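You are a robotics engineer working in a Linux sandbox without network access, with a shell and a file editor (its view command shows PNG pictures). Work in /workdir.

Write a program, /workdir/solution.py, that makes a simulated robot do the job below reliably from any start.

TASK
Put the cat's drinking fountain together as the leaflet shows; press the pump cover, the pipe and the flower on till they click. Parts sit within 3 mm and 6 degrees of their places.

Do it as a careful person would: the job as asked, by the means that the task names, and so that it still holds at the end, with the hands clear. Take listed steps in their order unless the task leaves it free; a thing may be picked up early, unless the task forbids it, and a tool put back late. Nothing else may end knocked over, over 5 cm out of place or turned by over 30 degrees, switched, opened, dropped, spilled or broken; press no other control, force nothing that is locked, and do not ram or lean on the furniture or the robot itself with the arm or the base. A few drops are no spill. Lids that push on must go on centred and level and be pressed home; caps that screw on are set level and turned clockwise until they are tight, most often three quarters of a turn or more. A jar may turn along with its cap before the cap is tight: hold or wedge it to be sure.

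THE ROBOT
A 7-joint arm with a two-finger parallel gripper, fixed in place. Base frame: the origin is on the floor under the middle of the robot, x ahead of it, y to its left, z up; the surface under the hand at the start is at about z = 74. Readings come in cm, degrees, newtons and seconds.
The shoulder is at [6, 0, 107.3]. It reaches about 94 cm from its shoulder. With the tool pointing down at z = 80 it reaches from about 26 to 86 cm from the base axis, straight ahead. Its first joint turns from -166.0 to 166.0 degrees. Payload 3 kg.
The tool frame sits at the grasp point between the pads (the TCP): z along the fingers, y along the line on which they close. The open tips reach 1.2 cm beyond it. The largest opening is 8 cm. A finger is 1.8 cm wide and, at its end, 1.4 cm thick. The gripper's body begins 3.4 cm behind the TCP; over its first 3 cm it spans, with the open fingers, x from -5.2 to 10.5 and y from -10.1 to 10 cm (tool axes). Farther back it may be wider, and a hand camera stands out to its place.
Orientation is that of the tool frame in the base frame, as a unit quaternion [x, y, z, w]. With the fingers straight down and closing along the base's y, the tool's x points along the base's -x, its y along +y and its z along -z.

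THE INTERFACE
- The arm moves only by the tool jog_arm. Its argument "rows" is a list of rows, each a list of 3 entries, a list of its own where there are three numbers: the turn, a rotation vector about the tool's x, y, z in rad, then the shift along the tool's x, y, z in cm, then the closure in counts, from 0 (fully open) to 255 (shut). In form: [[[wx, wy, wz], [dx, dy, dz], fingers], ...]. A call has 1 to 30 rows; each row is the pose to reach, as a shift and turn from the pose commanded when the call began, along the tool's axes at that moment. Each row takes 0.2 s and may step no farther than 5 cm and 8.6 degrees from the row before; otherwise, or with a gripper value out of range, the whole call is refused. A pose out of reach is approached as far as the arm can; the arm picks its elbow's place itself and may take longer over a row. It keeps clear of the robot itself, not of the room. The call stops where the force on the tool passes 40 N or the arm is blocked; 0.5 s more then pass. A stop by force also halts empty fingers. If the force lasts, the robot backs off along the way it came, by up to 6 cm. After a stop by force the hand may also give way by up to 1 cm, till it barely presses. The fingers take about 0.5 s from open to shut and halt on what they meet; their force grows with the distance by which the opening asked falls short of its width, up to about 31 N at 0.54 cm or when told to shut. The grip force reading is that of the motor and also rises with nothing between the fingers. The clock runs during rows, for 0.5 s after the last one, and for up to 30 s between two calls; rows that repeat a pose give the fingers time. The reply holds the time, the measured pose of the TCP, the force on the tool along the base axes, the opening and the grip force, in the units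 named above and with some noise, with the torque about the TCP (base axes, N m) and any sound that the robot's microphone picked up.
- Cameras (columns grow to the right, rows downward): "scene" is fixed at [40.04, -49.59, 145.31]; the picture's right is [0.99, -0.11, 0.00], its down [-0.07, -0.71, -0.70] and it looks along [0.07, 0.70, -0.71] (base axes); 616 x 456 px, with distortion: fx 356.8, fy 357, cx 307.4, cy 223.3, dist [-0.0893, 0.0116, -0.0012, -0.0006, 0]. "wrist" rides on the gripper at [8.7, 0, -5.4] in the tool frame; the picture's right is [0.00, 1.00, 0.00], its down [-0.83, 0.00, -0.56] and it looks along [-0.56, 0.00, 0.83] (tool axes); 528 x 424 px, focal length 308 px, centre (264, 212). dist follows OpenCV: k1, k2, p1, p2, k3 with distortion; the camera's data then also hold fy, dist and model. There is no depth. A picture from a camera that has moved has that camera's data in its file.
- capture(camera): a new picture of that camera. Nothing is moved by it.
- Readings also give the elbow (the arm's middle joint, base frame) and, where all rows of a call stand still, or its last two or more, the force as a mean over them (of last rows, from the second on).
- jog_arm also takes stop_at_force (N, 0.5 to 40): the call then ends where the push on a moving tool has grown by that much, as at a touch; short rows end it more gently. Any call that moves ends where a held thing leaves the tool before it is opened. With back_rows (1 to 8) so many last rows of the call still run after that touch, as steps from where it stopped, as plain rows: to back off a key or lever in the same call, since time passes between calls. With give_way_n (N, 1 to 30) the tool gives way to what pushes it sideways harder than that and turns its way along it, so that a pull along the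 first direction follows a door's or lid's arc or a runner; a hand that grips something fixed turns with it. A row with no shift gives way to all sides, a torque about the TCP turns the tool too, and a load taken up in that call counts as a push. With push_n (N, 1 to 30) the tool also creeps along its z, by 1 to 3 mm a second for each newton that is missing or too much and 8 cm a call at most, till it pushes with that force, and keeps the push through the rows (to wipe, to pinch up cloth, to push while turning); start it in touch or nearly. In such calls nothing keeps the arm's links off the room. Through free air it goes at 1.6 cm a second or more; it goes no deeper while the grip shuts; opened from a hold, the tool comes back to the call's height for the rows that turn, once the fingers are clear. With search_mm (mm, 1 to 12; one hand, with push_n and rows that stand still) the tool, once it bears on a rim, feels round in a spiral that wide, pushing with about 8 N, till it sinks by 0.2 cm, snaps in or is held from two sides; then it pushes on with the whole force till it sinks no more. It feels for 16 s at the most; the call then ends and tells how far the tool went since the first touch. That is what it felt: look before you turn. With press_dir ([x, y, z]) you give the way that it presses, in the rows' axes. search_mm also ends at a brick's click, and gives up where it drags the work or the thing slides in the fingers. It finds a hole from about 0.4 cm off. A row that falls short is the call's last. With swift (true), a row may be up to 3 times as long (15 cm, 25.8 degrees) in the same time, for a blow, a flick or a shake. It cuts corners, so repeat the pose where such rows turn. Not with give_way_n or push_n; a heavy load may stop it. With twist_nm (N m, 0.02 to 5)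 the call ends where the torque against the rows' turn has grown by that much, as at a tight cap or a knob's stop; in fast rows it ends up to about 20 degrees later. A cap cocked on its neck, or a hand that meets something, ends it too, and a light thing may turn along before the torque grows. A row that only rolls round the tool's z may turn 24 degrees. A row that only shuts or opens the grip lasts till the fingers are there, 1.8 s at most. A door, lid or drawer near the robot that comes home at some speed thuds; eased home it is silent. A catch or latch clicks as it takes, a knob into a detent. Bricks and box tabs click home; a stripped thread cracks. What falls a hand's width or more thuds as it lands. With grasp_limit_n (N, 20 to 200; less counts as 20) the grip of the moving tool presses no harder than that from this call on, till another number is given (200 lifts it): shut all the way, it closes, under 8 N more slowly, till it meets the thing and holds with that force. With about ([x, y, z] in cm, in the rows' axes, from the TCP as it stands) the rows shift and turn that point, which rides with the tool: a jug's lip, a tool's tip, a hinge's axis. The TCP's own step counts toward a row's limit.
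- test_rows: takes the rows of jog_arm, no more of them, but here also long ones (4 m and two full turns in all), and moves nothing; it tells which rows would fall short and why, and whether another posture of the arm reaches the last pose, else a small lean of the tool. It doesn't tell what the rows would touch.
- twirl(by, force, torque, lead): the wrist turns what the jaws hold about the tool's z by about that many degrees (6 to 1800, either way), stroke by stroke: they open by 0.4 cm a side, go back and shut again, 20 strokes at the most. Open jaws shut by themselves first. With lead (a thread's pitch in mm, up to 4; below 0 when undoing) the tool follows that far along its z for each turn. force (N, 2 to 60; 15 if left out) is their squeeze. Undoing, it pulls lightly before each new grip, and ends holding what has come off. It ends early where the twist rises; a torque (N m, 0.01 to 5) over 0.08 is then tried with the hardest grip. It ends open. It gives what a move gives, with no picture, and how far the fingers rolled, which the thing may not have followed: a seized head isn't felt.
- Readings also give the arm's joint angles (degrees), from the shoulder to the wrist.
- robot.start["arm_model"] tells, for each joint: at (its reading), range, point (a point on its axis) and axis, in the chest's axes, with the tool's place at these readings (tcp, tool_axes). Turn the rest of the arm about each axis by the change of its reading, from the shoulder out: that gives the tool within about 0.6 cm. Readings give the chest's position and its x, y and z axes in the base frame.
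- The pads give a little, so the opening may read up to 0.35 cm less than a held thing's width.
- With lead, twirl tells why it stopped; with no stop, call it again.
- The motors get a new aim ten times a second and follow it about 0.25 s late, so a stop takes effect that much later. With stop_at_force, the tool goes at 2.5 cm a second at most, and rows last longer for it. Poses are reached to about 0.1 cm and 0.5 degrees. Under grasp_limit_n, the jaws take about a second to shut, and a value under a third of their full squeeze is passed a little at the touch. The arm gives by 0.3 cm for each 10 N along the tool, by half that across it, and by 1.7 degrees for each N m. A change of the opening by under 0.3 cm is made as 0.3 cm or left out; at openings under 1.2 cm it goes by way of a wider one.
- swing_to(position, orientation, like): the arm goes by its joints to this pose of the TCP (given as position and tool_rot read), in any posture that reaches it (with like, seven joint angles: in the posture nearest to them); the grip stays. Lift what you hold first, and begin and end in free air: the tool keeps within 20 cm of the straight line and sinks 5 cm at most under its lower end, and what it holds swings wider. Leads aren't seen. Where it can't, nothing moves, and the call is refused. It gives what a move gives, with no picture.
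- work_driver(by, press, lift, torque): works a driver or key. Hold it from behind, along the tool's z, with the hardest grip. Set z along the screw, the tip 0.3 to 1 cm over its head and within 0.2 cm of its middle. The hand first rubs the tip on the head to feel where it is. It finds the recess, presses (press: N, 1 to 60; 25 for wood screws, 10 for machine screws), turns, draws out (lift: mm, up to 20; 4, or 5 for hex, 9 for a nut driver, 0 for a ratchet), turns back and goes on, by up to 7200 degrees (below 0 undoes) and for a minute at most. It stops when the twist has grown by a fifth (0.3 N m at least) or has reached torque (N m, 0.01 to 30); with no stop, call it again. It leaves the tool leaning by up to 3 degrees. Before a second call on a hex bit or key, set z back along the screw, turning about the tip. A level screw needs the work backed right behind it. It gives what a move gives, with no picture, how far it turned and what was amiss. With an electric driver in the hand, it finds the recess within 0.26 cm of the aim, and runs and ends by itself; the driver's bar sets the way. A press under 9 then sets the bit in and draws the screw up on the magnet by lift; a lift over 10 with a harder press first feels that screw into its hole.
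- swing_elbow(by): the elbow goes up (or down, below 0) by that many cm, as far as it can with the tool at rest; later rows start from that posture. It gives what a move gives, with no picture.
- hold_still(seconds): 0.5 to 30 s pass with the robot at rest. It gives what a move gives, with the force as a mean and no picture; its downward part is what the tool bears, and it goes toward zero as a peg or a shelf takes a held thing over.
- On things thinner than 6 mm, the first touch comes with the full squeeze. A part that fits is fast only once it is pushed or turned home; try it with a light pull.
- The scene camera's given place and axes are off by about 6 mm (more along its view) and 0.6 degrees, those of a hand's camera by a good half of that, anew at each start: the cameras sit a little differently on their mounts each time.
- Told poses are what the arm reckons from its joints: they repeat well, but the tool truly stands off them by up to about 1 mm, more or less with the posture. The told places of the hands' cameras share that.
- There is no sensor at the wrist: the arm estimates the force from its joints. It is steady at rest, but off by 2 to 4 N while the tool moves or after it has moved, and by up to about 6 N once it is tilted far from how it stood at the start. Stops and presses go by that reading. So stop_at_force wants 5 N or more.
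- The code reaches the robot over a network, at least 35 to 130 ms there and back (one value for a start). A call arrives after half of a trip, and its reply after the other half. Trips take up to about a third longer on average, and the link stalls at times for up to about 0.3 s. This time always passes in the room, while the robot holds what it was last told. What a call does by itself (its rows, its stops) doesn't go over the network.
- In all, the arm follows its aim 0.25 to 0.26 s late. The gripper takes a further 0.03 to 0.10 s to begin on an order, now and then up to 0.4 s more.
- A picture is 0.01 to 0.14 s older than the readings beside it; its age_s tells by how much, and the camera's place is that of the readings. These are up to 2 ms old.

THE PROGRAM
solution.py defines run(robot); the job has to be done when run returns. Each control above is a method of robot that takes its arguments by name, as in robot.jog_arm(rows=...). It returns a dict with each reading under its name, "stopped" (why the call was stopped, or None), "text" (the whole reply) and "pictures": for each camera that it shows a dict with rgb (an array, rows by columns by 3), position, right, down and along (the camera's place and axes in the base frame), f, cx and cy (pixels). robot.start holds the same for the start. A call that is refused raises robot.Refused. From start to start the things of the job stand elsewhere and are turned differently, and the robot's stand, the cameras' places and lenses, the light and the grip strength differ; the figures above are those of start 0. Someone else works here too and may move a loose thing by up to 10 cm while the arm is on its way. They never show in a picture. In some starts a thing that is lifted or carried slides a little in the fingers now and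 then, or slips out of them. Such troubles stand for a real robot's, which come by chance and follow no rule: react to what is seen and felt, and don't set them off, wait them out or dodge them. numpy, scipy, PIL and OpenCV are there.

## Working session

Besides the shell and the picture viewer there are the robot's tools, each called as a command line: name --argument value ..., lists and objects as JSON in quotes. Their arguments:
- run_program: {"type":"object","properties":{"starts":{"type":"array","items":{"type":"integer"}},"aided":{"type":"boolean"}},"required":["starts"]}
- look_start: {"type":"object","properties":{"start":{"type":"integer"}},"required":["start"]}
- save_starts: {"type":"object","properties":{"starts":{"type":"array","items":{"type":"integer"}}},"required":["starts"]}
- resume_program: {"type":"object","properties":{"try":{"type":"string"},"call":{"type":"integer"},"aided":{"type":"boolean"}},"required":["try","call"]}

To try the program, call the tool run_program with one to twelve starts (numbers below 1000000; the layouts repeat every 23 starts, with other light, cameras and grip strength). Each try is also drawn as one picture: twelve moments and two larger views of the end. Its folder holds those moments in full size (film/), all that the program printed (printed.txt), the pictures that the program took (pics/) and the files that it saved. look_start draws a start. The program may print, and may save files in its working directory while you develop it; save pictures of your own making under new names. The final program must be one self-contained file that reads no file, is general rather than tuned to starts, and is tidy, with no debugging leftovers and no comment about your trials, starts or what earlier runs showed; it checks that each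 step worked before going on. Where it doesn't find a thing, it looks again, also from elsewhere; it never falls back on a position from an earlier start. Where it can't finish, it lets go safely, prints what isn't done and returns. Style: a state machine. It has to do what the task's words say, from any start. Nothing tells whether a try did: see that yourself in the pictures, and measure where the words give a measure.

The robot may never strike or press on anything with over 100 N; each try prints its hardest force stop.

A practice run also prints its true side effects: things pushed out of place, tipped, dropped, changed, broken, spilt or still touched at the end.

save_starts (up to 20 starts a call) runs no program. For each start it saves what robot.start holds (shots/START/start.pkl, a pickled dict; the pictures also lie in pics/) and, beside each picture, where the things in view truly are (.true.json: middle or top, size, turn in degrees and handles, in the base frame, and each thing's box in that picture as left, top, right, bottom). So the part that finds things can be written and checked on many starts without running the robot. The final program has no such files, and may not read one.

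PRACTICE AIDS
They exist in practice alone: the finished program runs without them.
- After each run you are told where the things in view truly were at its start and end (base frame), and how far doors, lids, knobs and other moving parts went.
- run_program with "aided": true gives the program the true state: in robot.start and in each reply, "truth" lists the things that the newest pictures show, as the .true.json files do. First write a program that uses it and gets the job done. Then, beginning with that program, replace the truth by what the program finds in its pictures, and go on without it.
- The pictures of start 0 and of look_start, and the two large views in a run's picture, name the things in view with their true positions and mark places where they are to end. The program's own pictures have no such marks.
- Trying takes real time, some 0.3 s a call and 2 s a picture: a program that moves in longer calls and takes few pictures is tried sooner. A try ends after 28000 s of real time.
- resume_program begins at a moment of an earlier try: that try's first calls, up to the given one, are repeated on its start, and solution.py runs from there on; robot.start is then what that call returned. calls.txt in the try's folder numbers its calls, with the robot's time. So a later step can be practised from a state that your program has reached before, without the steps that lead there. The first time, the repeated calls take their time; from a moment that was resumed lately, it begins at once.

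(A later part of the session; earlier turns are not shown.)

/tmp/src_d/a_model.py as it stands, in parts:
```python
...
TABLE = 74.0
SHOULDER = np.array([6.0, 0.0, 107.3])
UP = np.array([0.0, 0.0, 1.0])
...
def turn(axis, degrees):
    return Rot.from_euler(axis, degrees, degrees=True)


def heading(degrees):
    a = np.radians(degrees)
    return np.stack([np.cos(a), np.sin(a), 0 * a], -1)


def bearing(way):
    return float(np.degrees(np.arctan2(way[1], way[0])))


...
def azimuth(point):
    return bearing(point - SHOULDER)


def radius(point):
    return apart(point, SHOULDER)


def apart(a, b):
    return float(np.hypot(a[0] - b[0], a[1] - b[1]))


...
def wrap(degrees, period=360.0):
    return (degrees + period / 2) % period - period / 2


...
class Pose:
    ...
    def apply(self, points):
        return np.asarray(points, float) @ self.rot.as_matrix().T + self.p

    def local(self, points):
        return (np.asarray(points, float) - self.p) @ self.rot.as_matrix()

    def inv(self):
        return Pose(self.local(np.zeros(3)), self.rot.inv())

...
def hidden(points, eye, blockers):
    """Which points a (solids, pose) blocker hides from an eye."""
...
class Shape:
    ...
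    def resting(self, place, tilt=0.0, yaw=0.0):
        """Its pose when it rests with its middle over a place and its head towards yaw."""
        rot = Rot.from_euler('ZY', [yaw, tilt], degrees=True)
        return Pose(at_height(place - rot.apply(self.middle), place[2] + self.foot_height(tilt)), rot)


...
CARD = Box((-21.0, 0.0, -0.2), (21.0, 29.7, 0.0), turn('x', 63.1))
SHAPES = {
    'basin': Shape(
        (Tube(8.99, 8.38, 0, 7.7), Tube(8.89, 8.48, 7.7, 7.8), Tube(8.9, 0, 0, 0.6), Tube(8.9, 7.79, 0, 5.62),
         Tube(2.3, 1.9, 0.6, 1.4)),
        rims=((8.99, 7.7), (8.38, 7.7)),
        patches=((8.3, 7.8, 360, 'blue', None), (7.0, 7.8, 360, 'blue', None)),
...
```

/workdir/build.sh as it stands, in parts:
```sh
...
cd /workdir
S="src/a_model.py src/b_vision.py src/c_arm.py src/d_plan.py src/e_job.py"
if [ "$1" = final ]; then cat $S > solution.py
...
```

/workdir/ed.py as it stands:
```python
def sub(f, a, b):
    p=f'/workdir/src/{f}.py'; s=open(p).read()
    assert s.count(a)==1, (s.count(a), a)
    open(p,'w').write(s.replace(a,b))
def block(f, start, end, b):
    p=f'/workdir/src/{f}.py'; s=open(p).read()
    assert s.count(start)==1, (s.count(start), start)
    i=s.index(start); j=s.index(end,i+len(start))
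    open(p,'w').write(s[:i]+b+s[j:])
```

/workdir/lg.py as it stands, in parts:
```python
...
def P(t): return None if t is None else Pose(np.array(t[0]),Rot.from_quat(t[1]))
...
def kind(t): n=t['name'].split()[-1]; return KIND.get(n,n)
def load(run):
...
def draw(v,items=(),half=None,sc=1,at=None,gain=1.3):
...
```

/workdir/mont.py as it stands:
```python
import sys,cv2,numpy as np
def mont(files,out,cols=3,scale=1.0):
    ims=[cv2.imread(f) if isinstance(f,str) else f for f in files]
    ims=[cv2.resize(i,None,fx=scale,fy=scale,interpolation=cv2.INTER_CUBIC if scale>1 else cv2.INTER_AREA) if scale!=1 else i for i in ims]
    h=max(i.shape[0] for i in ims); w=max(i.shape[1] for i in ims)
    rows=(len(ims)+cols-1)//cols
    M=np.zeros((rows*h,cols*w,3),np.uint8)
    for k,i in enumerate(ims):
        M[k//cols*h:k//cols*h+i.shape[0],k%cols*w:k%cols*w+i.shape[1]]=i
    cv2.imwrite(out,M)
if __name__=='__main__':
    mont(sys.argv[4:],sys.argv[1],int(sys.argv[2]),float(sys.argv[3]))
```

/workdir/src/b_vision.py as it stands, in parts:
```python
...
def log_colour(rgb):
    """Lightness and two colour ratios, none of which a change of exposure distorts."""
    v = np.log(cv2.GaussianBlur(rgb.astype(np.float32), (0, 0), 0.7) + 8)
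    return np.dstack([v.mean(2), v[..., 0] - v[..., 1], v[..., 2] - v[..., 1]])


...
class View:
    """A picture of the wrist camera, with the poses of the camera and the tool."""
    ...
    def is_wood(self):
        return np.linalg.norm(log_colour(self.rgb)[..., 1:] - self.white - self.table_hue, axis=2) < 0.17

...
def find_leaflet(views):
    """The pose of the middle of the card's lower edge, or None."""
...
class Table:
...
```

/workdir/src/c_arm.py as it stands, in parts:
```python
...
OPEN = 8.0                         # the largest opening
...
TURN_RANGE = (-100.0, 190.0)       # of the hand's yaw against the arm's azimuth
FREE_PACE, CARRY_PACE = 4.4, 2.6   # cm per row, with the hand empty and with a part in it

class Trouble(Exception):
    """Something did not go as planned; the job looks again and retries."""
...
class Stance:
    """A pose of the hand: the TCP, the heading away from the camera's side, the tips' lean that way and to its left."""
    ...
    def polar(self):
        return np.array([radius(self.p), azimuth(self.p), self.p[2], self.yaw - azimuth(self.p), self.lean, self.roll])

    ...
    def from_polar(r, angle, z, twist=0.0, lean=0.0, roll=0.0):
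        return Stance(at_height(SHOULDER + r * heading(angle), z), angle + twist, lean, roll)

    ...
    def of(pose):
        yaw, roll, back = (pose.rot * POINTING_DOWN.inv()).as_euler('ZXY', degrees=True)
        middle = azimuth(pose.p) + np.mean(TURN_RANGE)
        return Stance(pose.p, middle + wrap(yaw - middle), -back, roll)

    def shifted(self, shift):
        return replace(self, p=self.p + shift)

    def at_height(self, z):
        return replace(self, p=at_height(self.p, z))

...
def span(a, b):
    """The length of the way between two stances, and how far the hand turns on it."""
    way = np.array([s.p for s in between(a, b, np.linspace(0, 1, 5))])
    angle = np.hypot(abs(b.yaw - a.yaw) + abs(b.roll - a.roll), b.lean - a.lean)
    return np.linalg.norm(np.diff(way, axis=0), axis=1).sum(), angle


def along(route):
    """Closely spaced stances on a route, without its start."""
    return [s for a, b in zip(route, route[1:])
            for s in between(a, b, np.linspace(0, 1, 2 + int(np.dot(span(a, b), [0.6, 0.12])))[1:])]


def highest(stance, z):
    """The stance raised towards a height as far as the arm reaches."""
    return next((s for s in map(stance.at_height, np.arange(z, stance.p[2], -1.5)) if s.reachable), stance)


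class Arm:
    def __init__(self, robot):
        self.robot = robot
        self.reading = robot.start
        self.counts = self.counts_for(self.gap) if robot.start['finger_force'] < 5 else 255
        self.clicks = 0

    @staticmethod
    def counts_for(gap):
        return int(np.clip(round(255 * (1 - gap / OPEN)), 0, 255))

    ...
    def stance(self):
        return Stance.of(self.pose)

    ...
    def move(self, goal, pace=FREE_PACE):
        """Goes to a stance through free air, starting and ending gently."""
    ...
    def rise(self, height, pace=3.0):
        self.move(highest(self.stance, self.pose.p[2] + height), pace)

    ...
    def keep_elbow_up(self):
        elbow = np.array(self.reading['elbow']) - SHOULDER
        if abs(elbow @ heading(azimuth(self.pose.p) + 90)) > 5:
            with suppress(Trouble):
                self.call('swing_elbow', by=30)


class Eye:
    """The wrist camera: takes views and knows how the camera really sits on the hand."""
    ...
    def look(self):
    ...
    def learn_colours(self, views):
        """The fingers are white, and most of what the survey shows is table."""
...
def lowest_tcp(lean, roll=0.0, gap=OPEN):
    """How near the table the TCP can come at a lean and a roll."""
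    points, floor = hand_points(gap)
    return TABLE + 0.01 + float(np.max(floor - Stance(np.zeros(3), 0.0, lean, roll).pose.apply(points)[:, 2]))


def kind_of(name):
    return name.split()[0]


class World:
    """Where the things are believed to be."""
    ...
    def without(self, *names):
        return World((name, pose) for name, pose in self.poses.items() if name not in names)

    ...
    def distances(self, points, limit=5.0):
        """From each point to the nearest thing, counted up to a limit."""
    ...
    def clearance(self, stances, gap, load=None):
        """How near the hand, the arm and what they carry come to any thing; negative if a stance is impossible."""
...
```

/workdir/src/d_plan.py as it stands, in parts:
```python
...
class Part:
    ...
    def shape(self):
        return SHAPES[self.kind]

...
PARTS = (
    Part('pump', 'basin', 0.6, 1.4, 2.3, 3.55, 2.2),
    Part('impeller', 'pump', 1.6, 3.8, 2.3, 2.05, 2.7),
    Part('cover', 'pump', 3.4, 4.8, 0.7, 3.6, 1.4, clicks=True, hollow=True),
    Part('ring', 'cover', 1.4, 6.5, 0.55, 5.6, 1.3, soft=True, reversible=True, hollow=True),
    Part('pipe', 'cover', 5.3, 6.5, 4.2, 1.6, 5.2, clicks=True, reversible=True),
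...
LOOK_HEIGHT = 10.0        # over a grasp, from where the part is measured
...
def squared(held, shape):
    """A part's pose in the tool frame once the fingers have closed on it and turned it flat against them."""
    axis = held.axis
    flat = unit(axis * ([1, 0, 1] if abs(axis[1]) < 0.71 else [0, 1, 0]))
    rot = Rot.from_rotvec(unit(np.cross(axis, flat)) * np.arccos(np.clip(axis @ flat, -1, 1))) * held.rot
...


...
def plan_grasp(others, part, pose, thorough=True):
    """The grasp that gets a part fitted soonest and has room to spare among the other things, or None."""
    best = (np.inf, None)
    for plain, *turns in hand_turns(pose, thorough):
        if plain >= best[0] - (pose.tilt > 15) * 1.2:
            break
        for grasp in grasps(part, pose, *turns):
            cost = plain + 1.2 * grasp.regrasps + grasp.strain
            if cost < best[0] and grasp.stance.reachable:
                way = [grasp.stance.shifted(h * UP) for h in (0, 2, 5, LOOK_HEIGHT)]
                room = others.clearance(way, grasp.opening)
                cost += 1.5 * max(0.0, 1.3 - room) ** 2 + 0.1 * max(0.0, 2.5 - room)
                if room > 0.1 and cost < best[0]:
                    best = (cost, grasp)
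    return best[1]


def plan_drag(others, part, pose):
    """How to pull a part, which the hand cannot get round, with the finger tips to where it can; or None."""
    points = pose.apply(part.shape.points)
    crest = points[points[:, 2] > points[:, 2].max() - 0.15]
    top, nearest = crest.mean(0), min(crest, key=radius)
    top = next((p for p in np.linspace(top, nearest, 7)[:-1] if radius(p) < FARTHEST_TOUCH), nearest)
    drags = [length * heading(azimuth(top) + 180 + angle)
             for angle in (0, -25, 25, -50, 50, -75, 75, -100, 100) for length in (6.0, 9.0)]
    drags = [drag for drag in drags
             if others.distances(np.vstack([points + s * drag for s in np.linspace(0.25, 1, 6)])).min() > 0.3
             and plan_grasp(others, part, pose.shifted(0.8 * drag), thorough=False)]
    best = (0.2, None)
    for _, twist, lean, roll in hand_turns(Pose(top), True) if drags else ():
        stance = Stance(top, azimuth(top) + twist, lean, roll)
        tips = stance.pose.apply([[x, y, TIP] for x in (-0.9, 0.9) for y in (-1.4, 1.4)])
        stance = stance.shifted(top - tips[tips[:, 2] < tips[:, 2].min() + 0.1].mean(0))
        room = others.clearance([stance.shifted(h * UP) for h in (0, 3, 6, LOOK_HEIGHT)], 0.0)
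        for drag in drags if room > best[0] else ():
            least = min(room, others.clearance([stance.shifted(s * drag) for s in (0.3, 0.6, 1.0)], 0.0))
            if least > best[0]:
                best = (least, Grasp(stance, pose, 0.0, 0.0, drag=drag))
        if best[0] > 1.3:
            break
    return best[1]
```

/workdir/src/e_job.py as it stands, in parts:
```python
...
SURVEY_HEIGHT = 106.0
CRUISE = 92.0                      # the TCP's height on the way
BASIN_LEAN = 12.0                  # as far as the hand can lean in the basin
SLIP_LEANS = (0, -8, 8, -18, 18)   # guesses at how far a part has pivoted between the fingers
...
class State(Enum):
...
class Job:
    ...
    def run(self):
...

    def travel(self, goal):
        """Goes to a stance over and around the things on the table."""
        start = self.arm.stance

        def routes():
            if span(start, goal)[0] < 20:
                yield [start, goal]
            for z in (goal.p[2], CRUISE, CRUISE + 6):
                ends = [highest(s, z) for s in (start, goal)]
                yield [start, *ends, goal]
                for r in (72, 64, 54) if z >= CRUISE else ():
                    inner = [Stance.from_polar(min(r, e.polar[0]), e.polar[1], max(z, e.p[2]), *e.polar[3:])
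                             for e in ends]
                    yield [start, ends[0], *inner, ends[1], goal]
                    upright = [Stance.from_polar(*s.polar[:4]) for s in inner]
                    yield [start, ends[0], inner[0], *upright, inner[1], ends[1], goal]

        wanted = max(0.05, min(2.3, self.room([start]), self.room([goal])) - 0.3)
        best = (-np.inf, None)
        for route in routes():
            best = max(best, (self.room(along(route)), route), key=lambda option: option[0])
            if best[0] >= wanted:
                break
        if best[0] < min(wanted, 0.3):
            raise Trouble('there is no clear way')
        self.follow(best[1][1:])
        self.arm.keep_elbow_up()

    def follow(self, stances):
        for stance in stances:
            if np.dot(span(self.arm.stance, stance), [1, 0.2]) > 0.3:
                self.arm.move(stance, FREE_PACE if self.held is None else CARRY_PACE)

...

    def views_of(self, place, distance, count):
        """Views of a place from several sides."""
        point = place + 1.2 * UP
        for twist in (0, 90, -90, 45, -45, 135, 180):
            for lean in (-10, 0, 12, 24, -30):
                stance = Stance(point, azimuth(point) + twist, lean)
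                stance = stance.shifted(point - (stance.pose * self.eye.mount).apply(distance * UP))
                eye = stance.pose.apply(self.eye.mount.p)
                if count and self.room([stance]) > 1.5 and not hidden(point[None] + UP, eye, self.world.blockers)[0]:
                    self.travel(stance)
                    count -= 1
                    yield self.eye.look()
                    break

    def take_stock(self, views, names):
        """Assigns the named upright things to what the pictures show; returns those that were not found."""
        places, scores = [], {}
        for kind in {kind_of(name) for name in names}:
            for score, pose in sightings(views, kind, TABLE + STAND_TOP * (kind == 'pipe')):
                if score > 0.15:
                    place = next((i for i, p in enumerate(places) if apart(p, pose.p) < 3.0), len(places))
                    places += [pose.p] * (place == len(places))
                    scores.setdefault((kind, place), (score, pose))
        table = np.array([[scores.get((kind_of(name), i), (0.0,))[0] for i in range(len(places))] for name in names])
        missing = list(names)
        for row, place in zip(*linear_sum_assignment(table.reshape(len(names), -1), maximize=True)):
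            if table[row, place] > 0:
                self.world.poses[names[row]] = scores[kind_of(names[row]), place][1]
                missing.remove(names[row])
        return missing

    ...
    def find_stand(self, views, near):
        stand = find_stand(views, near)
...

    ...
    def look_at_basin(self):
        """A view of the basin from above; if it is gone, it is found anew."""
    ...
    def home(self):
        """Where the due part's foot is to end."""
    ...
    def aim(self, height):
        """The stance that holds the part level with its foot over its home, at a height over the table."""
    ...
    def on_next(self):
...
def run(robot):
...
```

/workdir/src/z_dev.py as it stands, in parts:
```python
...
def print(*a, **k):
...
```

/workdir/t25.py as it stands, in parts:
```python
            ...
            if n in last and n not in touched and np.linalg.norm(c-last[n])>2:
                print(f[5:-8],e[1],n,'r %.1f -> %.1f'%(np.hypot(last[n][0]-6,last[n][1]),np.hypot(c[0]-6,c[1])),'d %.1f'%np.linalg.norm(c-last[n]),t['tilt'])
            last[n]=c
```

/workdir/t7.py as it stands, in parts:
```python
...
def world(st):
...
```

View /workdir/runs/048_start15/film.png

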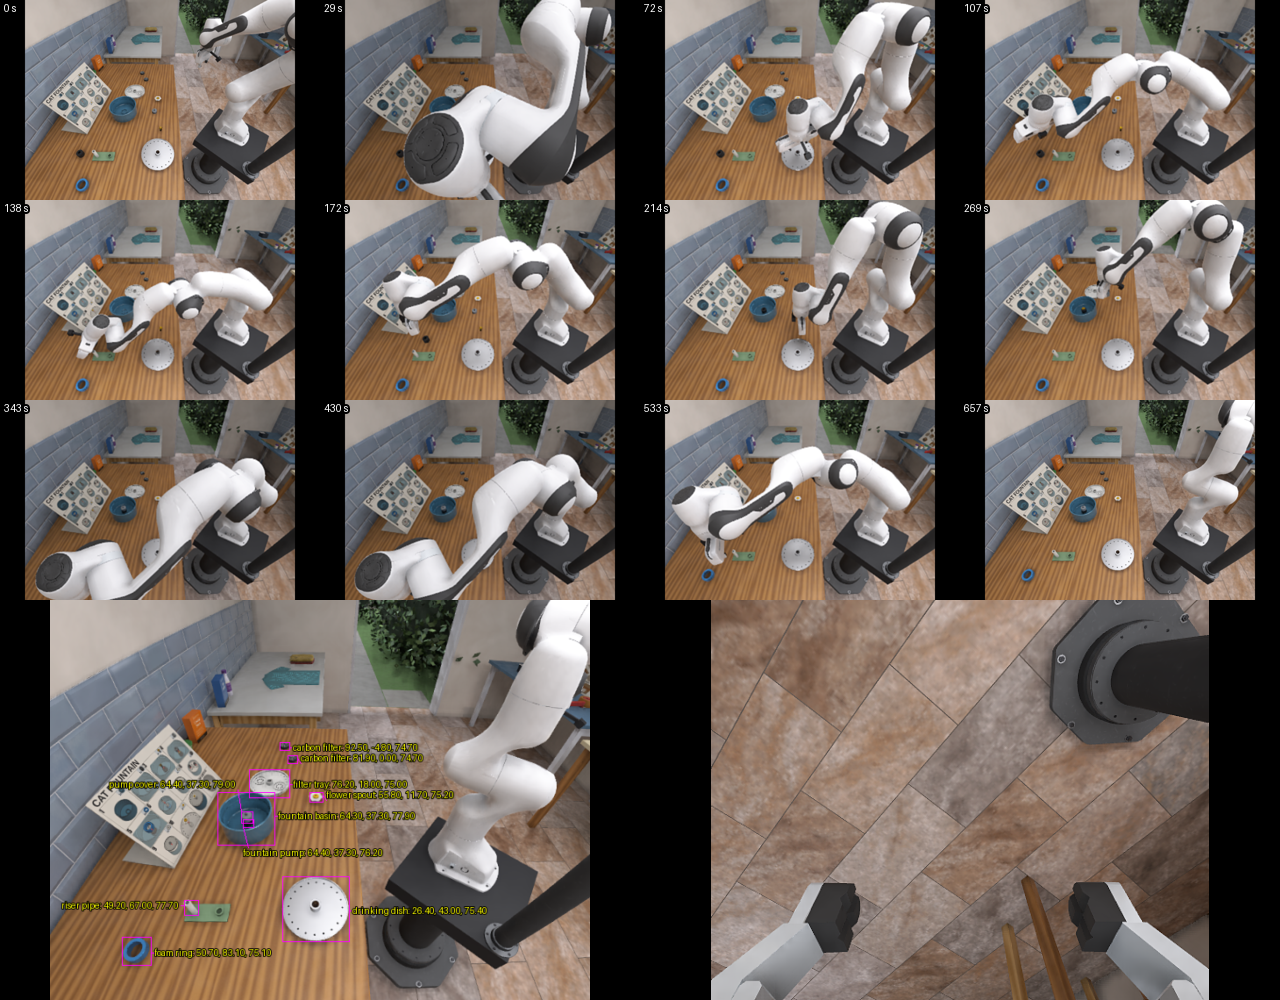

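```bash
cd /workdir; cat t7.py layouts.py | cut -c1-220 | head -60; ls shots; cat > t36.py <<'E'
from lg import *
w=World({'basin':Pose(np.array([50,45.2,74.])),'dish':Pose(np.array([30.3,55.6,74.])),'flower':Pose(np.array([44.5,23.9,74.]))})
r=turn('z',-48); c=CARD.rot.apply([0,14.85,0]); w.poses['leaflet']=Pose(at_height(np.array([64.8,71.4,0])-r.apply([0,9.65,0]),74),r)
p=Pose(np.array([86.4,36.9,74.])); part=PARTS[7]
g=plan_grasp(w,part,p); print(g and g.stance.polar)
g=g or plan_drag(w,part,p); print(g and (g.stance.polar,g.drag))
s=g.stance.shifted(10*UP); print(w.clearance([s],8),w.clearance([s],0),s.posture)
for r_ in (80,72,64,54):
    t=Stance.from_polar(r_,s.polar[1],92,*s.polar[3:]); u=Stance.from_polar(*t.polar[:4])
    print(r_,[int(x.reachable) for x in along([s,highest(s,92),t])],[int(x.reachable) for x in along([t,u])])
E
python t36.py
```

```text
from lg import *
from layouts import layout
def world(st):
    W=World(); n=0
    for t in layout(st):
        k=kind(t); p=at_height(t['centre'],t['foot_top_z'][0])
        if k=='leaflet': p=p-9.65*heading(t['yaw']+90)
        if k=='filter': n+=1; k=f'filter {n}'
        if k.split()[0] in SHAPES: W.poses[k]=Pose(p,turn('z',t['yaw']))
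    return W
if __name__=='__main__':
  for st in range(12):
    W=world(st); out=[]
    for s in PARTS:
        t0=time.time(); pose=W.poses.pop(s.name); g=plan_grasp(W,s,pose)
        if g is None: out.append(f'{s.name} FAIL {time.time()-t0:.0f}s'); continue
        room=W.clearance([g.stance.shifted(h*UP) for h in (0,2,5,10)],g.opening); q=g.stance.polar
        if g.regrasps or room<1.3: out.append(f"{s.name} r{q[0]:.0f} tw{q[3]:.0f} l{q[4]:.0f} ro{q[5]:.0f} room{room:.1f} {time.time()-t0:.0f}s")
    print(st,out)
import pickle,json,numpy as np
def layout(s):
    T={}
    L=[json.load(open(f'shots/{s}/pics/000_scene.true.json'))['things']]+[o[2] for o in pickle.load(open(f'runs/007_start{s}/survey.pkl','rb'))]
    for l in L:
        for t in l: T[(t['name'],tuple(t['centre'][:2]))]=t
    return list(T.values())
if __name__=='__main__':
    import cv2
    from mont import mont
    ims=[]
    for s in range(12):
        im=np.full((400,600,3),255,np.uint8); f=lambda p:(int(300-p[1]*3.6),int(400-p[0]*3.6))
        for r in (79.5,86): cv2.circle(im,f((6,0)),int(r*3.6),(200,200,200),1)
        far=[]
        for t in layout(s):
            c=np.array(t['centre'][:2]); 
            if t['name'] in('leaflet','drying stand') or t['size'][0]!=t['size'][1]:
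                a=np.radians(t['yaw']); u=np.array([np.cos(a),np.sin(a)])*t['size'][0]/2; v=np.array([-np.sin(a),np.cos(a)])*t['size'][1]/2
                cv2.polylines(im,[np.array([f(c+u+v),f(c+u-v),f(c-u-v),f(c-u+v)])],True,(0,128,0))
                if t['name']=='leaflet' and s==0: print(t)
            else:
                cv2.circle(im,f(c),int(t['size'][0]*1.8),(0,0,200),1); cv2.putText(im,t['name'].split()[1][:4],f(c+[0,-2]),0,0.4,(0,0,0))
                d=np.hypot(c[0]-6,c[1])
                if d>77: far.append((t['name'].split()[1],round(d,1)))
        print(s,far); cv2.putText(im,str(s),(10,30),0,1,(0,0,0)); ims.append(im)
    mont(ims,'pics/ov.png',3)
0
1
10
11
2
3
4
5
6
7
8
9
[ 88.19  24.68  75.7  169.97 -43.     0.  ]
(array([ 88.19,  24.68,  75.7 , 169.97, -43.  ,   0.  ]), None)
5.0 5.0 (array([ 35.42,  13.37, 112.03]), array([67.83, 28.11, 95.43]), np.float64(10.324124287947596), 140.3151105667718)
80 [1, 1, 1, 1, 1, 1, 0, 0, 0] [1, 1, 1, 1, 1, 0]
72 [1, 1, 1, 1, 1, 1, 0, 0, 0, 0, 0, 0, 0, 0] [0, 1, 1, 1, 1, 1]
64 [1, 1, 1, 1, 1, 1, 0, 0, 0, 0, 0, 0, 0, 0, 0, 0, 0, 0, 0] [0, 0, 1, 1, 1, 1]
54 [1, 1, 1, 1, 1, 1, 0, 0, 0, 0, 0, 0, 0, 0, 0, 0, 0, 0, 0, 0, 0, 0, 0, 0, 0] [0, 0, 1, 1, 1, 1]
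```

```bash
cd /workdir && cat > t37.py <<'E'
from lg import *
import glob
for p in sorted(glob.glob('runs/0*/log.pkl')):
    try: L=pickle.load(open(p,'rb'))
    except Exception: continue
    Vs=[(e[1],e[2]) for e in L if e[0]=='view' and isinstance(e[2],dict) and 'state' in e[2]]
    txt=open(p.replace('log.pkl','dev.txt')).read() if glob.glob(p.replace('log.pkl','dev.txt')) else ''
    import re
    for m in re.finditer(r'\[(\d+)\] on_grasp (\w+) .*\n[\w ]+: the part is no longer',txt):
        n,k=int(m.group(1)),m.group(2)
        tool=dict(Vs)[n]['tool'][0]
        B=[t for i,v in Vs if i<n for t in v['truth'] if kind(t)==k]; b=[t for t in B if apart(t['centre'],tool)<3]
        a=[t for i,v in Vs if i>=n for t in v['truth'] if kind(t)==k and apart(t['centre'],tool)<13 and (k!='filter' or all(apart(t['centre'],o['centre'])>1 for o in B))]
        if a and b:
            b,a=b[-1],a[0]; d=np.subtract(a['centre'],b['centre']); st=Stance.of(P(dict(Vs)[n]['tool']))
            print(p[5:17],n,k,'r %.1f -> %.1f'%(radius(b['centre']),radius(a['centre'])),'d',d[:2],'len %.1f dir %.0f rel %.0f yaw %.0f'%(np.hypot(*d[:2]),bearing(d),wrap(bearing(d)-azimuth(np.array(b['centre']))),st.yaw),'tilt',a['tilt'])
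E
python t37.py; ls -d runs/0[2-4]*_start* | wc -l; grep -l "fountain is assembled\|Not done" runs/*/printed.txt | wc -l
```

```text
022_start4/l 100 cover r 72.2 -> 72.2 d [0. 0.] len 0.0 dir 0 rel -18 yaw 28 tilt 0
022_start4/l 113 cover r 72.2 -> 72.2 d [0. 0.] len 0.0 dir 0 rel -18 yaw 29 tilt 0
022_start4/l 126 cover r 72.2 -> 72.2 d [0. 0.] len 0.0 dir 0 rel -18 yaw 29 tilt 0
022_start4/l 136 cover r 72.2 -> 72.2 d [0. 0.] len 0.0 dir 0 rel -18 yaw 29 tilt 0
022_start4/l 149 cover r 72.2 -> 72.2 d [0. 0.] len 0.0 dir 0 rel -18 yaw 28 tilt 0
022_start4/l 159 cover r 72.2 -> 72.2 d [0. 0.] len 0.0 dir 0 rel -18 yaw 29 tilt 0
022_start4/l 171 cover r 72.2 -> 72.2 d [0. 0.] len 0.0 dir 0 rel -18 yaw 29 tilt 0
022_start4/l 182 cover r 72.2 -> 72.2 d [0. 0.] len 0.0 dir 0 rel -18 yaw 29 tilt 0
022_start4/l 195 cover r 72.2 -> 72.2 d [0. 0.] len 0.0 dir 0 rel -18 yaw 29 tilt 0
024_start9/l 112 ring r 69.0 -> 77.0 d [4.7 8.6] len 9.8 dir 61 rel 37 yaw 24 tilt 0
029_start8/l 109 cover r 74.9 -> 80.8 d [7.8 5.2] len 9.4 dir 34 rel 54 yaw -20 tilt 0
039_start10/ 61 impeller r 85.7 -> 90.3 d [5.6 1. ] len 5.7 dir 10 rel -38 yaw 23 tilt 80
039_start8/l 83 impeller r 77.6 -> 85.8 d [9.1 1.5] len 9.2 dir 9 rel -29 yaw -26 tilt 0
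043_start33/ 251 tray r 54.2 -> 46.1 d [-8.1  0. ] len 8.1 dir 180 rel -180 yaw -0 tilt 0
045_start47/ 165 impeller r 76.8 -> 73.8 d [-8.  2.] len 8.2 dir 166 rel 114 yaw 51 tilt 80
045_start55/ 185 cover r 65.4 -> 63.7 d [-3.8 -9.2] len 10.0 dir -112 rel -105 yaw -8 tilt 0
046_start72/ 60 impeller r 75.8 -> 81.4 d [5.5 4.4] len 7.0 dir 39 rel 39 yaw -25 tilt 80
046_start75/ 63 impeller r 46.8 -> 51.3 d [ 6.3 -0.3] len 6.3 dir -3 rel -48 yaw 15 tilt 80
046_start76/ 268 filter r 70.5 -> 63.4 d [-7.9  2.9] len 8.4 dir 160 rel -150 yaw -50 tilt 0
90
83
```

```bash
cd /workdir && cat > t38.py <<'E'
from t7 import *
R={p.name:[] for p in PARTS}
for st in range(12):
    W=world(st)
    for p in PARTS: R[p.name].append(radius(W.poses[p.name].p))
extra={'pump':[(49.8,64),(50.4,24.3),(49.4,30.4),(56.8,73.2)],'impeller':[(14.5,79.8),(71.2,37),(76.7,14.5),(35.6,30.5)],'ring':[(10.1,67.2),(44,8.9),(65.1,39.9),(41.3,79.7)]}
for k,v in extra.items(): R[k]+=[radius(x) for x in v]
rng=np.random.default_rng(0)
for k,r in R.items():
    r=np.array(r); a=rng.uniform(0,6.283,(4000,1)); l=rng.uniform(6,10,(4000,1)); n=np.hypot(r+l*np.cos(a),l*np.sin(a))
    print(k,np.sort(r)[-6:].round(0),[round((n>x).mean()*100,1) for x in (88,90,92,94)])
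for lean in (-50,-55,-60,-65,-70): print(lean,lowest_tcp(lean)-74)
E
python t38.py; python - <<'E'
import pickle
s=pickle.load(open('/workdir/shots/0/start.pkl','rb')); print(s['arm_model'])
E
```

```text
pump [82. 84. 84. 87. 88. 89.] [np.float64(15.2), np.float64(10.8), np.float64(6.9), np.float64(3.7)]
impeller [75. 76. 78. 80. 80. 86.] [np.float64(3.7), np.float64(2.1), np.float64(1.3), np.float64(0.4)]
cover [71. 71. 72. 75. 77. 83.] [np.float64(2.5), np.float64(1.4), np.float64(0.3), np.float64(0.0)]
ring [71. 71. 76. 76. 76. 87.] [np.float64(3.0), np.float64(2.5), np.float64(1.9), np.float64(1.0)]
pipe [75. 77. 78. 79. 81. 82.] [np.float64(3.0), np.float64(0.7), np.float64(0.0), np.float64(0.0)]
tray [58. 60. 62. 63. 66. 66.] [np.float64(0.0), np.float64(0.0), np.float64(0.0), np.float64(0.0)]
filter 1 [67. 73. 77. 81. 86. 87.] [np.float64(9.2), np.float64(6.6), np.float64(4.5), np.float64(1.8)]
filter 2 [75. 75. 76. 78. 80. 86.] [np.float64(4.0), np.float64(2.7), np.float64(1.7), np.float64(0.5)]
dish [57. 57. 58. 59. 60. 61.] [np.float64(0.0), np.float64(0.0), np.float64(0.0), np.float64(0.0)]
flower [73. 74. 76. 77. 79. 81.] [np.float64(1.4), np.float64(0.3), np.float64(0.0), np.float64(0.0)]
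-50 1.841770065909813
-55 2.427769514787059
-60 2.999934640057532
-65 3.5539109196351717
-70 4.085482259532384
{'at': [48.0, -17.46, 0.13, 138.68, 0.01, 58.77, 48.08], 'range': [[-164.0, 164.0], [-99.0, 99.0], [-164.0, 164.0], [6.0, 174.0], [-164.0, 164.0], [-33.0, 179.0], [-209.0, 119.0]], 'point': [[6.0, 0.0, 0.0], [6.0, 0.0, 0.0], [-0.34, -7.04, 30.14], [4.91, -1.18, 32.62], [29.69, 26.44, 19.77], [29.69, 26.44, 19.77], [35.57, 32.99, 9.07]], 'axis': [[0.0, 0.0, 1.0], [-0.7431, 0.6692, 0.0], [-0.2007, -0.2229, 0.9539], [-0.7445, 0.6676, -0.0007], [0.5711, 0.6364, -0.5184], [-0.7444, 0.6677, -0.0004], [0.0003, -0.0003, -1.0]], 'slides': [False, False, False, False, False, False, False], 'tcp': [35.58, 32.99, -0.93], 'tool_axes': [[-1.0, -0.0005, -0.0003], [-0.0005, 1.0, -0.0003], [0.0003, -0.0003, -1.0]]}
```

```bash
cd /workdir && ls runs/048_start12/pics | head -20 | tr '\n' ' '; cat runs/048_start12/pics/$(ls runs/048_start12/pics | grep wrist.json | sed -n 2p); head -20 runs/048_start12/calls.txt
```

```text
000_scene.json 000_scene.png 000_wrist.json 000_wrist.png 006_wrist.json 006_wrist.png 008_wrist.json 008_wrist.png 011_wrist.json 011_wrist.png 013_wrist.json 013_wrist.png 016_wrist.json 016_wrist.png 018_wrist.json 018_wrist.png 022_wrist.json 022_wrist.png 024_wrist.json 024_wrist.png {"position": [20.19, 43.4, 113.88], "right": [-0.9513, 0.3085, 0.0013], "down": [0.2993, 0.9216, 0.247], "along": [0.0749, 0.2353, -0.969], "f": 307.8, "cx": 264.0, "cy": 212.0, "age_s": 0.037}1 1.1 s jog_arm
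2 2.0 s swing_elbow
3 3.1 s jog_arm
4 7.1 s jog_arm
5 7.1 s capture
6 9.5 s jog_arm
7 9.5 s capture
8 12.1 s jog_arm
9 12.1 s capture
10 14.7 s jog_arm
11 14.7 s capture
12 17.3 s jog_arm
13 17.3 s capture
14 19.9 s jog_arm
15 19.9 s capture
16 30.6 s jog_arm
17 31.9 s swing_elbow
18 32.0 s capture
19 34.8 s jog_arm
20 34.8 s capture
```

```bash
cd /workdir && cat >> lg.py <<'E'
def plain_views(run):
    import glob,json
    V={}; mount=None
    for f in sorted(glob.glob(f'/workdir/runs/{run}/pics/*_wrist.json'))[1:]:
        d=json.load(open(f)); cam=Pose(np.array(d['position']),Rot.from_matrix(np.array([d['right'],d['down'],d['along']]).T))
        mount=Pose(np.array([8.7,0,-5.4]),Rot.from_matrix(np.array([[0,1,0],[-.829,0,-.559],[-.559,0,.829]]).T))
        v=View(cv2.imread(f.replace('.json','.png'))[:,:,::-1].copy(),cam,d['f'],np.array([d['cx'],d['cy']])-.5,cam*mount.inv(),8.0); v.n=int(f.split('/')[-1].split('_')[0]); V[v.n]=v
    return V
E
cat > t39.py <<'E'
from lg import *
rows=[]
for s in (12,13,15):
    V=list(plain_views(f'048_start{s}').values())[:6]; e=Eye(None); e.learn_colours(V)
    print(s,e.white,e.table_hue)
    for v in V:
        h=log_colour(v.rgb)[::4,::4,1:].reshape(-1,2)-e.white; m=np.linalg.norm(h,axis=1)>0.2
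        print('   ',round(azimuth(v.tool.p)),m.mean().round(2),np.median(h[m],0),v.is_wood.mean().round(2))
    rows.append(np.hstack([draw(v,sc=0.45,gain=1) for v in sorted(V,key=lambda v:-azimuth(v.tool.p))]))
cv2.imwrite('pics/a.png',np.vstack(rows))
E
python t39.py
```

```text
12 [-0.01 -0.05] [ 0.28 -0.38]
    72 0.74 [ 0.28 -0.39] 0.62
    50 0.74 [ 0.27 -0.37] 0.64
    25 0.77 [ 0.28 -0.39] 0.66
    0 0.6 [ 0.3  -0.43] 0.52
    -25 0.47 [ 0.29 -0.44] 0.28
    -50 0.38 [ 0.18 -0.16] 0.06
13 [0.03 0.06] [ 0.3  -0.39]
    -50 0.69 [ 0.3  -0.39] 0.6
    -25 0.7 [ 0.29 -0.37] 0.59
    0 0.7 [ 0.3  -0.39] 0.6
    25 0.78 [ 0.3  -0.39] 0.71
    50 0.63 [ 0.3 -0.4] 0.51
    72 0.46 [ 0.29 -0.41] 0.28
15 [-0.01  0.02] [ 0.31 -0.39]
    -50 0.47 [ 0.2  -0.16] 0.08
    -25 0.55 [ 0.31 -0.41] 0.34
    0 0.66 [ 0.32 -0.42] 0.55
    25 0.75 [ 0.31 -0.4 ] 0.65
    50 0.76 [ 0.31 -0.4 ] 0.68
    72 0.72 [ 0.31 -0.42] 0.6
```

View /workdir/pics/a.png

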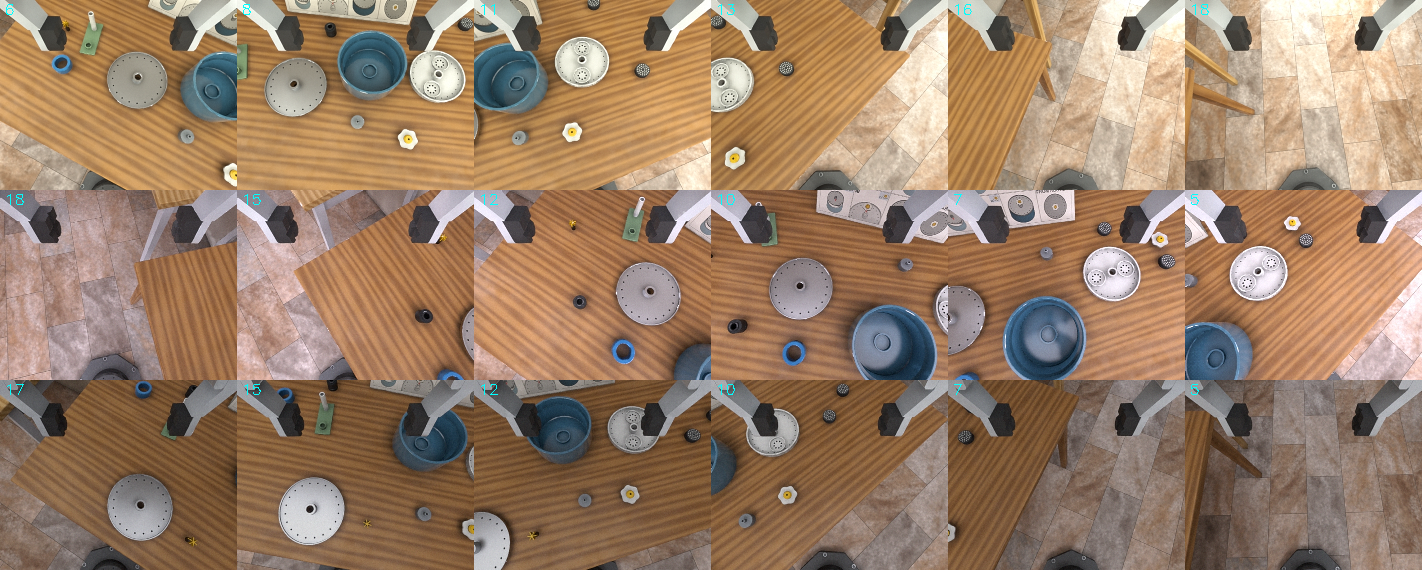

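```bash
cd /workdir && cat > mkworlds.py <<'E'
from t7 import *
Ws={st:world(st) for st in range(12)}
N=['basin','pump','impeller','ring','tray','filter 1','filter 2','dish','cover','pipe','flower']
D={12:([(50,45.1),(49.8,64),(14.5,79.8),(10.1,67.2),(64.7,30.9),(69.6,12.9),(86.4,36.9),(30.3,55.6),(37.2,35.9),(22.9,77.1),(44.5,23.9)],26),
13:([(46.4,-13.8),(50.4,24.3),(71.2,37),(44,8.9),(54.3,-37.3),(50.3,-54.3),(68.3,-42.7),(61.1,8.2),(67.9,-22.5),(84.3,20.6),(57.3,-55.9)],-97),
14:([(59.3,-8.5),(49.4,30.4),(76.7,14.5),(65.1,39.9),(44.7,-41.5),(64.7,-38.1),(68.5,-50.8),(55.5,14.5),(43.4,-4.2),(78.6,29.8),(64.6,-27.2)],82),
15:([(64.3,37.3),(56.8,73.2),(35.6,30.5),(41.3,79.7),(76.2,18),(92.5,-4.8),(81.9,0),(26.4,43),(49.1,22.4),(49.2,67),(55.8,11.7)],21)}
for s,(ps,ty) in D.items():
    W=World({n:Pose(np.array([*p,74.6 if n=='pipe' else 74.]),turn('z',ty)) for n,p in zip(N,ps)})
    V=list(plain_views(f'048_start{s}').values())[:6]; Eye(None).learn_colours(V)
    W.poses['leaflet']=find_leaflet(V); W.poses['stand']=find_stand(V,W.poses['pipe'].p); Ws[s]=W
for s,W in Ws.items():
    l=W.poses['leaflet']; print(s,'basin r %.0f'%radius(W.poses['basin'].p),'leaflet r %.0f'%radius(l.p),round(l.yaw),'basin in leaflet frame',l.local(W.poses['basin'].p)[:2].round(),'stand' in W.poses)
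pickle.dump({s:{k:(p.p,p.rot.as_quat()) for k,p in W.poses.items()} for s,W in Ws.items()},open('worlds.pkl','wb'))
E
python mkworlds.py
cat > kin.py <<'E'
"""Kinematic dry run of the Job with perfect perception."""
from lg import *
import lg, io, contextlib, traceback
WS=pickle.load(open('/workdir/worlds.pkl','rb'))
class Robot:
    class Refused(Exception): pass
    def __init__(s):
        p=Stance.from_polar(52,10,100).pose
        s.start=dict(position=p.p,tool_rot=p.rot.as_quat(),finger_gap=8.0,finger_force=0,ft_force=[0,0,0],elbow=[6,0,139],text='',stopped=None); s.r=dict(s.start); s.grip=None; s.n=0
    def pose(s): return Pose(np.array(s.r['position']),Rot.from_quat(s.r['tool_rot']))
    def jog_arm(s,rows,**k):
        j=s.job; a=s.pose(); p=a*Pose(np.array(rows[-1][1],float),Rot.from_rotvec(rows[-1][0])); gap=8*(1-rows[-1][2]/255); n=j.part.name; s.n+=1
        if 'press_dir' in k: s.T[n]=s.T[n].shifted((p.p-a.p)*[1,1,0])
        if gap==0 and (s.grip or j.now=='on_grasp'):
            s.grip=s.grip or (n,squared(a.inv()*j.grasp.pose,j.part.shape)); gap=j.grasp.width-0.15
        elif s.grip:
            n,h=s.grip; s.grip=None; q=a*h; sh=SHAPES[kind_of(n)]
            t=min(sh.rests,key=lambda r:abs(r-q.tilt)); s.T[n]=sh.resting(at_height(q.apply(sh.middle),TABLE),t,bearing(q.axis) if t else q.yaw)
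        s.r.update(position=p.p,tool_rot=p.rot.as_quat(),finger_gap=gap); return s.r
class V0:
    def __init__(s,t): s.tool=t
class Kin(Job):
    def __init__(s,T):
        r=Robot(); r.T=T; r.job=s; s.T=T; s.now=None; s.trace=[]; super().__init__(r)
        s.eye.look=lambda:V0(s.arm.pose); s.eye.mount=Pose(np.array([8.7,0,-5.4]),Rot.from_matrix(np.array([[0,1,0],[-.829,0,-.559],[-.559,0,.829]]).T))
    def on_survey(s):
        s.world=World(s.T); a=azimuth(s.T['basin'].p)*0.3+0.7*(s.T['leaflet'].yaw+90); f=Pose(at_height(SHOULDER,74),turn('z',a))
        g=[np.array([x,y,74.]) for x in np.arange(-10,110,2.) for y in np.arange(-110,110,2.)]
        s.table=Table([p for p in g if 38<radius(p)<77 and f.local(p)[0]>38 and abs(f.local(p)[1])<58],np.zeros((0,3)))
        s.look_at_basin(); return State.NEXT
    def locate(s,v,p): return s.T[s.part.name]
    def on_search(s):
        if not list(s.views_of(at_height(s.T[s.part.name].p,TABLE),19.0,1)):
            s.setbacks+=2; raise Trouble('no view')
        s.world.poses[s.part.name]=s.T[s.part.name]; return State.APPROACH
    def check_hold(s,v): pass
    def in_sight(s,v,p): return False
    def basin_shift(s,v): return np.zeros(3)
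    def seat(s,c): s.arm.move(s.aim(s.part.seat)); assert s.arm.stance.reachable
    def slide_on(s): pass
    def press_home(s,c): pass
    def on_check(s):
        s.look_at_basin(); s.placed.append(s.part.name); s.look_at_basin(); return State.NEXT
def _w(n):
    f=getattr(Kin,n)
    def g(s):
        s.now=n
        if n in('on_drag','on_grasp') and (s.grasp.regrasps or n=='on_drag'): s.trace.append(f'{n[3:]} {s.part.name} {s.grasp.stance.polar[[0,3,4,5]].round().astype(int)}')
        return f(s)
    setattr(Kin,n,g)
for n in dir(Kin):
    if n.startswith('on_'): _w(n)
def play(T,only=None):
    j=Kin(T); o=io.StringIO()
    if only is not None:
        def nxt():
            if len(j.placed)>only: return None
            for p in PARTS[:only]:
                j.world.poses[p.name]=Pose(j.home(),j.world.poses[p.name].rot); j.placed.append(p.name)
            j.arm.rise(3); return Job.on_next(j)
        j.on_next=nxt
    with contextlib.redirect_stdout(o):
        try: j.run()
        except Exception: print(traceback.format_exc()[-400:])
    ok=len(j.placed)==(10 if only is None else only+1)
    return ok,list(dict.fromkeys(l for l in o.getvalue().splitlines() if not l.startswith(('Not done','The f')))),j.trace
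def base(s): return {k:P(p) for k,p in WS[s].items()}
def moved(seed,far=True):
    """One part put somewhere else, perhaps toppled."""
    rng=np.random.default_rng(seed)
    while True:
        T=base(int(rng.choice(list(WS)))); i=int(rng.choice([0,0,1,1,2,3,4,6,7,9])); part=PARTS[i]; sh=part.shape
        p=at_height(T[part.name].p+rng.uniform(0,10)*heading(rng.uniform(0,360)),74)
        t=sh.rests[1] if (part.kind in('impeller','pipe') and rng.random()<.8) or rng.random()<.1 else 0
        q=sh.resting(p,t,rng.uniform(0,360)); W=World(T).without(*[x.name for x in PARTS[:i+1]])
        d=W.distances(q.apply(sh.points),12.0).min()
        if d>0.5 and (radius(p)>78 if far else radius(p)<86 and d<8): T[part.name]=q; return T,i,d
def one(a):
    t=time.time()
    if a[0]=='base': r=play(base(a[1])); tag=''
    else:
        T,i,d=moved(a[1],a[0]=='far'); q=T[PARTS[i].name]; tag=f'{PARTS[i].name} r{radius(q.apply(PARTS[i].shape.middle)):.1f} t{q.tilt:.0f} d{d:.0f}'; r=play(T,i)
    return a,tag,round(time.time()-t),*r
if __name__=='__main__':
    from multiprocessing import Pool
    jobs=[(sys.argv[1],i) for i in eval(sys.argv[2])]; n=0
    with Pool(2) as p:
        for r in p.imap(one,jobs):
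            n+=r[3]
            if not r[3] or r[4] or len(sys.argv)>3: print(r[0][1],*r[1:5],r[5][:4],len(r[5]),flush=True)
    print(n,'of',len(jobs))
E
export OMP_NUM_THREADS=1 OPENBLAS_NUM_THREADS=1; timeout 500 python kin.py base "range(16)" v
```

```text
0 basin r 49 leaflet r 78 -79 basin in leaflet frame [  5. -28.] True
1 basin r 55 leaflet r 79 -63 basin in leaflet frame [ -6. -25.] True
2 basin r 54 leaflet r 78 -61 basin in leaflet frame [  4. -24.] True
3 basin r 55 leaflet r 71 -109 basin in leaflet frame [  7. -17.] True
4 basin r 58 leaflet r 81 -65 basin in leaflet frame [ -1. -23.] True
5 basin r 56 leaflet r 79 -92 basin in leaflet frame [ -1. -24.] True
6 basin r 56 leaflet r 81 -58 basin in leaflet frame [  2. -25.] True
7 basin r 54 leaflet r 78 -104 basin in leaflet frame [ 12. -22.] True
8 basin r 53 leaflet r 67 -79 basin in leaflet frame [  5. -13.] True
9 basin r 52 leaflet r 75 -78 basin in leaflet frame [  1. -24.] True
10 basin r 51 leaflet r 80 -56 basin in leaflet frame [ -4. -29.] True
11 basin r 54 leaflet r 75 -98 basin in leaflet frame [ -6. -19.] True
12 basin r 63 leaflet r 83 -48 basin in leaflet frame [ 10. -19.] True
13 basin r 43 leaflet r 78 -106 basin in leaflet frame [  8. -35.] True
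14 basin r 54 leaflet r 71 -86 basin in leaflet frame [ -6. -15.] True
15 basin r 69 leaflet r 87 -54 basin in leaflet frame [ -0. -18.] True
0  3 True [] ['grasp pump [81  0  8  0]'] 1
1  4 True [] ['grasp pump [ 87 175 -32   0]', 'grasp impeller [80  0  8  0]'] 2
2  3 True [] ['grasp cover [83 20 14  0]'] 1
3  13 True [] ['grasp impeller [ 76 -70  20   0]', 'drag filter 2 [ 86  80  20 -25]', 'grasp filter 2 [80 65  8  0]'] 3
4  4 True [] ['grasp pump [ 84 -25  20   0]', 'grasp flower [81  0  8  0]'] 2
5  3 True [] ['grasp filter 1 [86  0 25  0]'] 1
6  2 True [] ['grasp pipe [82  0  8  0]'] 1
7  5 True [] ['grasp pump [84 -5 20  0]', 'grasp cover [ 69  -5 -20   0]'] 2
8  4 True [] ['grasp pump [86 15 28  0]'] 1
9  2 True [] ['grasp filter 2 [80  0  8  0]'] 1
10  5 True [] ['grasp impeller [ 86 -25  25   0]', 'grasp pipe [81  0  8  0]', 'grasp filter 1 [87  0 28  0]'] 3
11  9 True [] ['grasp cover [ 69  25 -14   0]', 'grasp filter 1 [81  0  8  0]'] 2
12  16 False ['filter 2: there is no clear way'] ['grasp impeller [80 35  8  0]'] 1
13  2 True [] ['grasp pipe [81  0  8  0]'] 1
14  3 True [] ['grasp filter 2 [80  0  8  0]'] 1
15  14 True [] ['drag pump [ 89 160 -32 -19]', 'grasp pump [ 88 180 -32   0]', 'grasp ring [ 87 165 -32   0]', 'grasp filter 1 [86 15 28  0]'] 4
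15 of 16
```

```bash
cd /workdir && cp -r src src_048 && python - <<'E'
from ed import *
sub('e_job',"CRUISE = 92.0                      # the TCP's height on the way\n","")
sub('c_arm',"FREE_PACE, CARRY_PACE","CRUISE = 92.0                      # the TCP's height on the way\nFREE_PACE, CARRY_PACE")
sub('c_arm',"\n\nclass Arm:",'''

def exits(stance, r, z):
    """Ways from a stance in to a radius and up to a height: as the hand leans, or setting it upright."""
    inner = Stance.from_polar(min(r, stance.polar[0]), stance.polar[1], max(z, stance.p[2]), *stance.polar[3:])
    upright = Stance(inner.p, inner.yaw)
    return [inner], [inner, upright], [upright]


def routes(start, goal):
    """Ways between two stances, the plainest first."""
    if span(start, goal)[0] < 20:
        yield [start, goal]
    for z in (goal.p[2], CRUISE, CRUISE + 6):
        first, last = highest(start, z), highest(goal, z)
        yield [start, first, last, goal]
        for r in (72, 64, 54) if z >= CRUISE else ():
            for way_out, way_in in product(exits(first, r, z), exits(last, r, z)):
                yield [start, first, *way_out, *way_in[::-1], last, goal]


class Arm:''')
open('src/c_arm.py','a').write('''
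    def route(self, start, goal, gap, load=None):
        """The stances by which the hand gets to a goal, over and around the things; or None."""
        wanted = max(0.05, min(2.3, self.clearance([start, goal], gap, load)) - 0.3)
        best = (min(wanted, 0.3), None)
        for route in routes(start, goal):
            room = self.clearance(along(route), gap, load)
            if room >= wanted:
                return route[1:]
            if room > best[0]:
                best = (room, route[1:])
        return best[1]

    def has_way_to(self, stance):
        return self.route(Stance.from_polar(54, stance.polar[1], CRUISE + 6), stance, OPEN) is not None
''')
block('e_job',"    def travel(self, goal):","    def follow(self","""    def travel(self, goal):
        route = self.world.route(self.arm.stance, goal, self.arm.gap if self.held else OPEN, self.load)
        if route is None:
            raise Trouble('there is no clear way')
        self.follow(route)
        self.arm.keep_elbow_up()

""")
sub('d_plan',"if room > 0.1 and cost < best[0]:","if room > 0.1 and cost < best[0] and others.has_way_to(way[-1]):")
sub('d_plan',"            if least > best[0]:","            if least > best[0] and others.has_way_to(stance.shifted(LOOK_HEIGHT * UP)):")
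block('e_job',"    def views_of(self","    def take_stock",'''    def views_of(self, place, distance, count):
        """Views of a place from several sides, and from farther off if need be."""
        point = place + 1.2 * UP
        for farther, twist in product((0, 5, 11), (0, 90, -90, 45, -45, 135, 180)):
            for lean in (-10, 0, 12, 24, -30):
                stance = Stance(point, azimuth(point) + twist, lean)
                stance = stance.shifted(point - (stance.pose * self.eye.mount).apply((distance + farther) * UP))
                eye = stance.pose.apply(self.eye.mount.p)
                if count and self.room([stance]) > 1.5 and not hidden(point[None] + UP, eye, self.world.blockers)[0]:
                    self.travel(stance)
                    count -= 1
                    yield self.eye.look()
                    break

''')
E
export OMP_NUM_THREADS=1 OPENBLAS_NUM_THREADS=1; timeout 200 python kin.py base "[3,8,12,15]" v;  timeout 370 python kin.py far "range(60)"
```

```text
3  14 True [] ['grasp impeller [ 76 -70  20   0]', 'drag filter 2 [ 86  80  20 -25]', 'grasp filter 2 [80 65  8  0]'] 3
8  4 True [] ['grasp pump [86 15 28  0]'] 1
12  4 True [] ['grasp impeller [80 35  8  0]', 'grasp filter 2 [ 88 170 -43   0]'] 2
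15  15 True [] ['drag pump [ 89 160 -32 -19]', 'grasp pump [ 88 180 -32   0]', 'grasp ring [ 87 165 -32   0]', 'grasp filter 1 [86 15 28  0]'] 4
4 of 4
3 pump r95.4 t0 d8 81 False ['pump: the hand cannot get at the part'] [] 0
6 pipe r79.8 t90 d3 2 False ['pipe: the part cannot be taken upright'] [] 0
15 pump r91.9 t0 d7 111 False ['pump: the hand cannot get at the part'] [] 0
27 impeller r83.3 t0 d1 9 False ['impeller: the hand cannot get at the part', 'impeller: no view'] [] 0
29 pump r97.7 t0 d10 39 False ['pump: the hand cannot get at the part'] [] 0
33 filter 1 r94.5 t0 d12 48 False ['filter 1: the hand cannot get at the part'] [] 0
34 pump r95.5 t0 d12 53 False ['pump: the hand cannot get at the part'] [] 0
39 ring r92.3 t0 d12 51 False ['ring: the hand cannot get at the part'] [] 0
40 pipe r84.6 t90 d2 2 False ['pipe: the part cannot be taken upright'] ['grasp pipe [ 84 -29  25   0]'] 1
44 pump r96.9 t0 d11 39 False ['pump: the hand cannot get at the part'] [] 0
54 pipe r86.9 t90 d4 15 False ['pipe: the part cannot be taken upright'] [] 0
49 of 60
```

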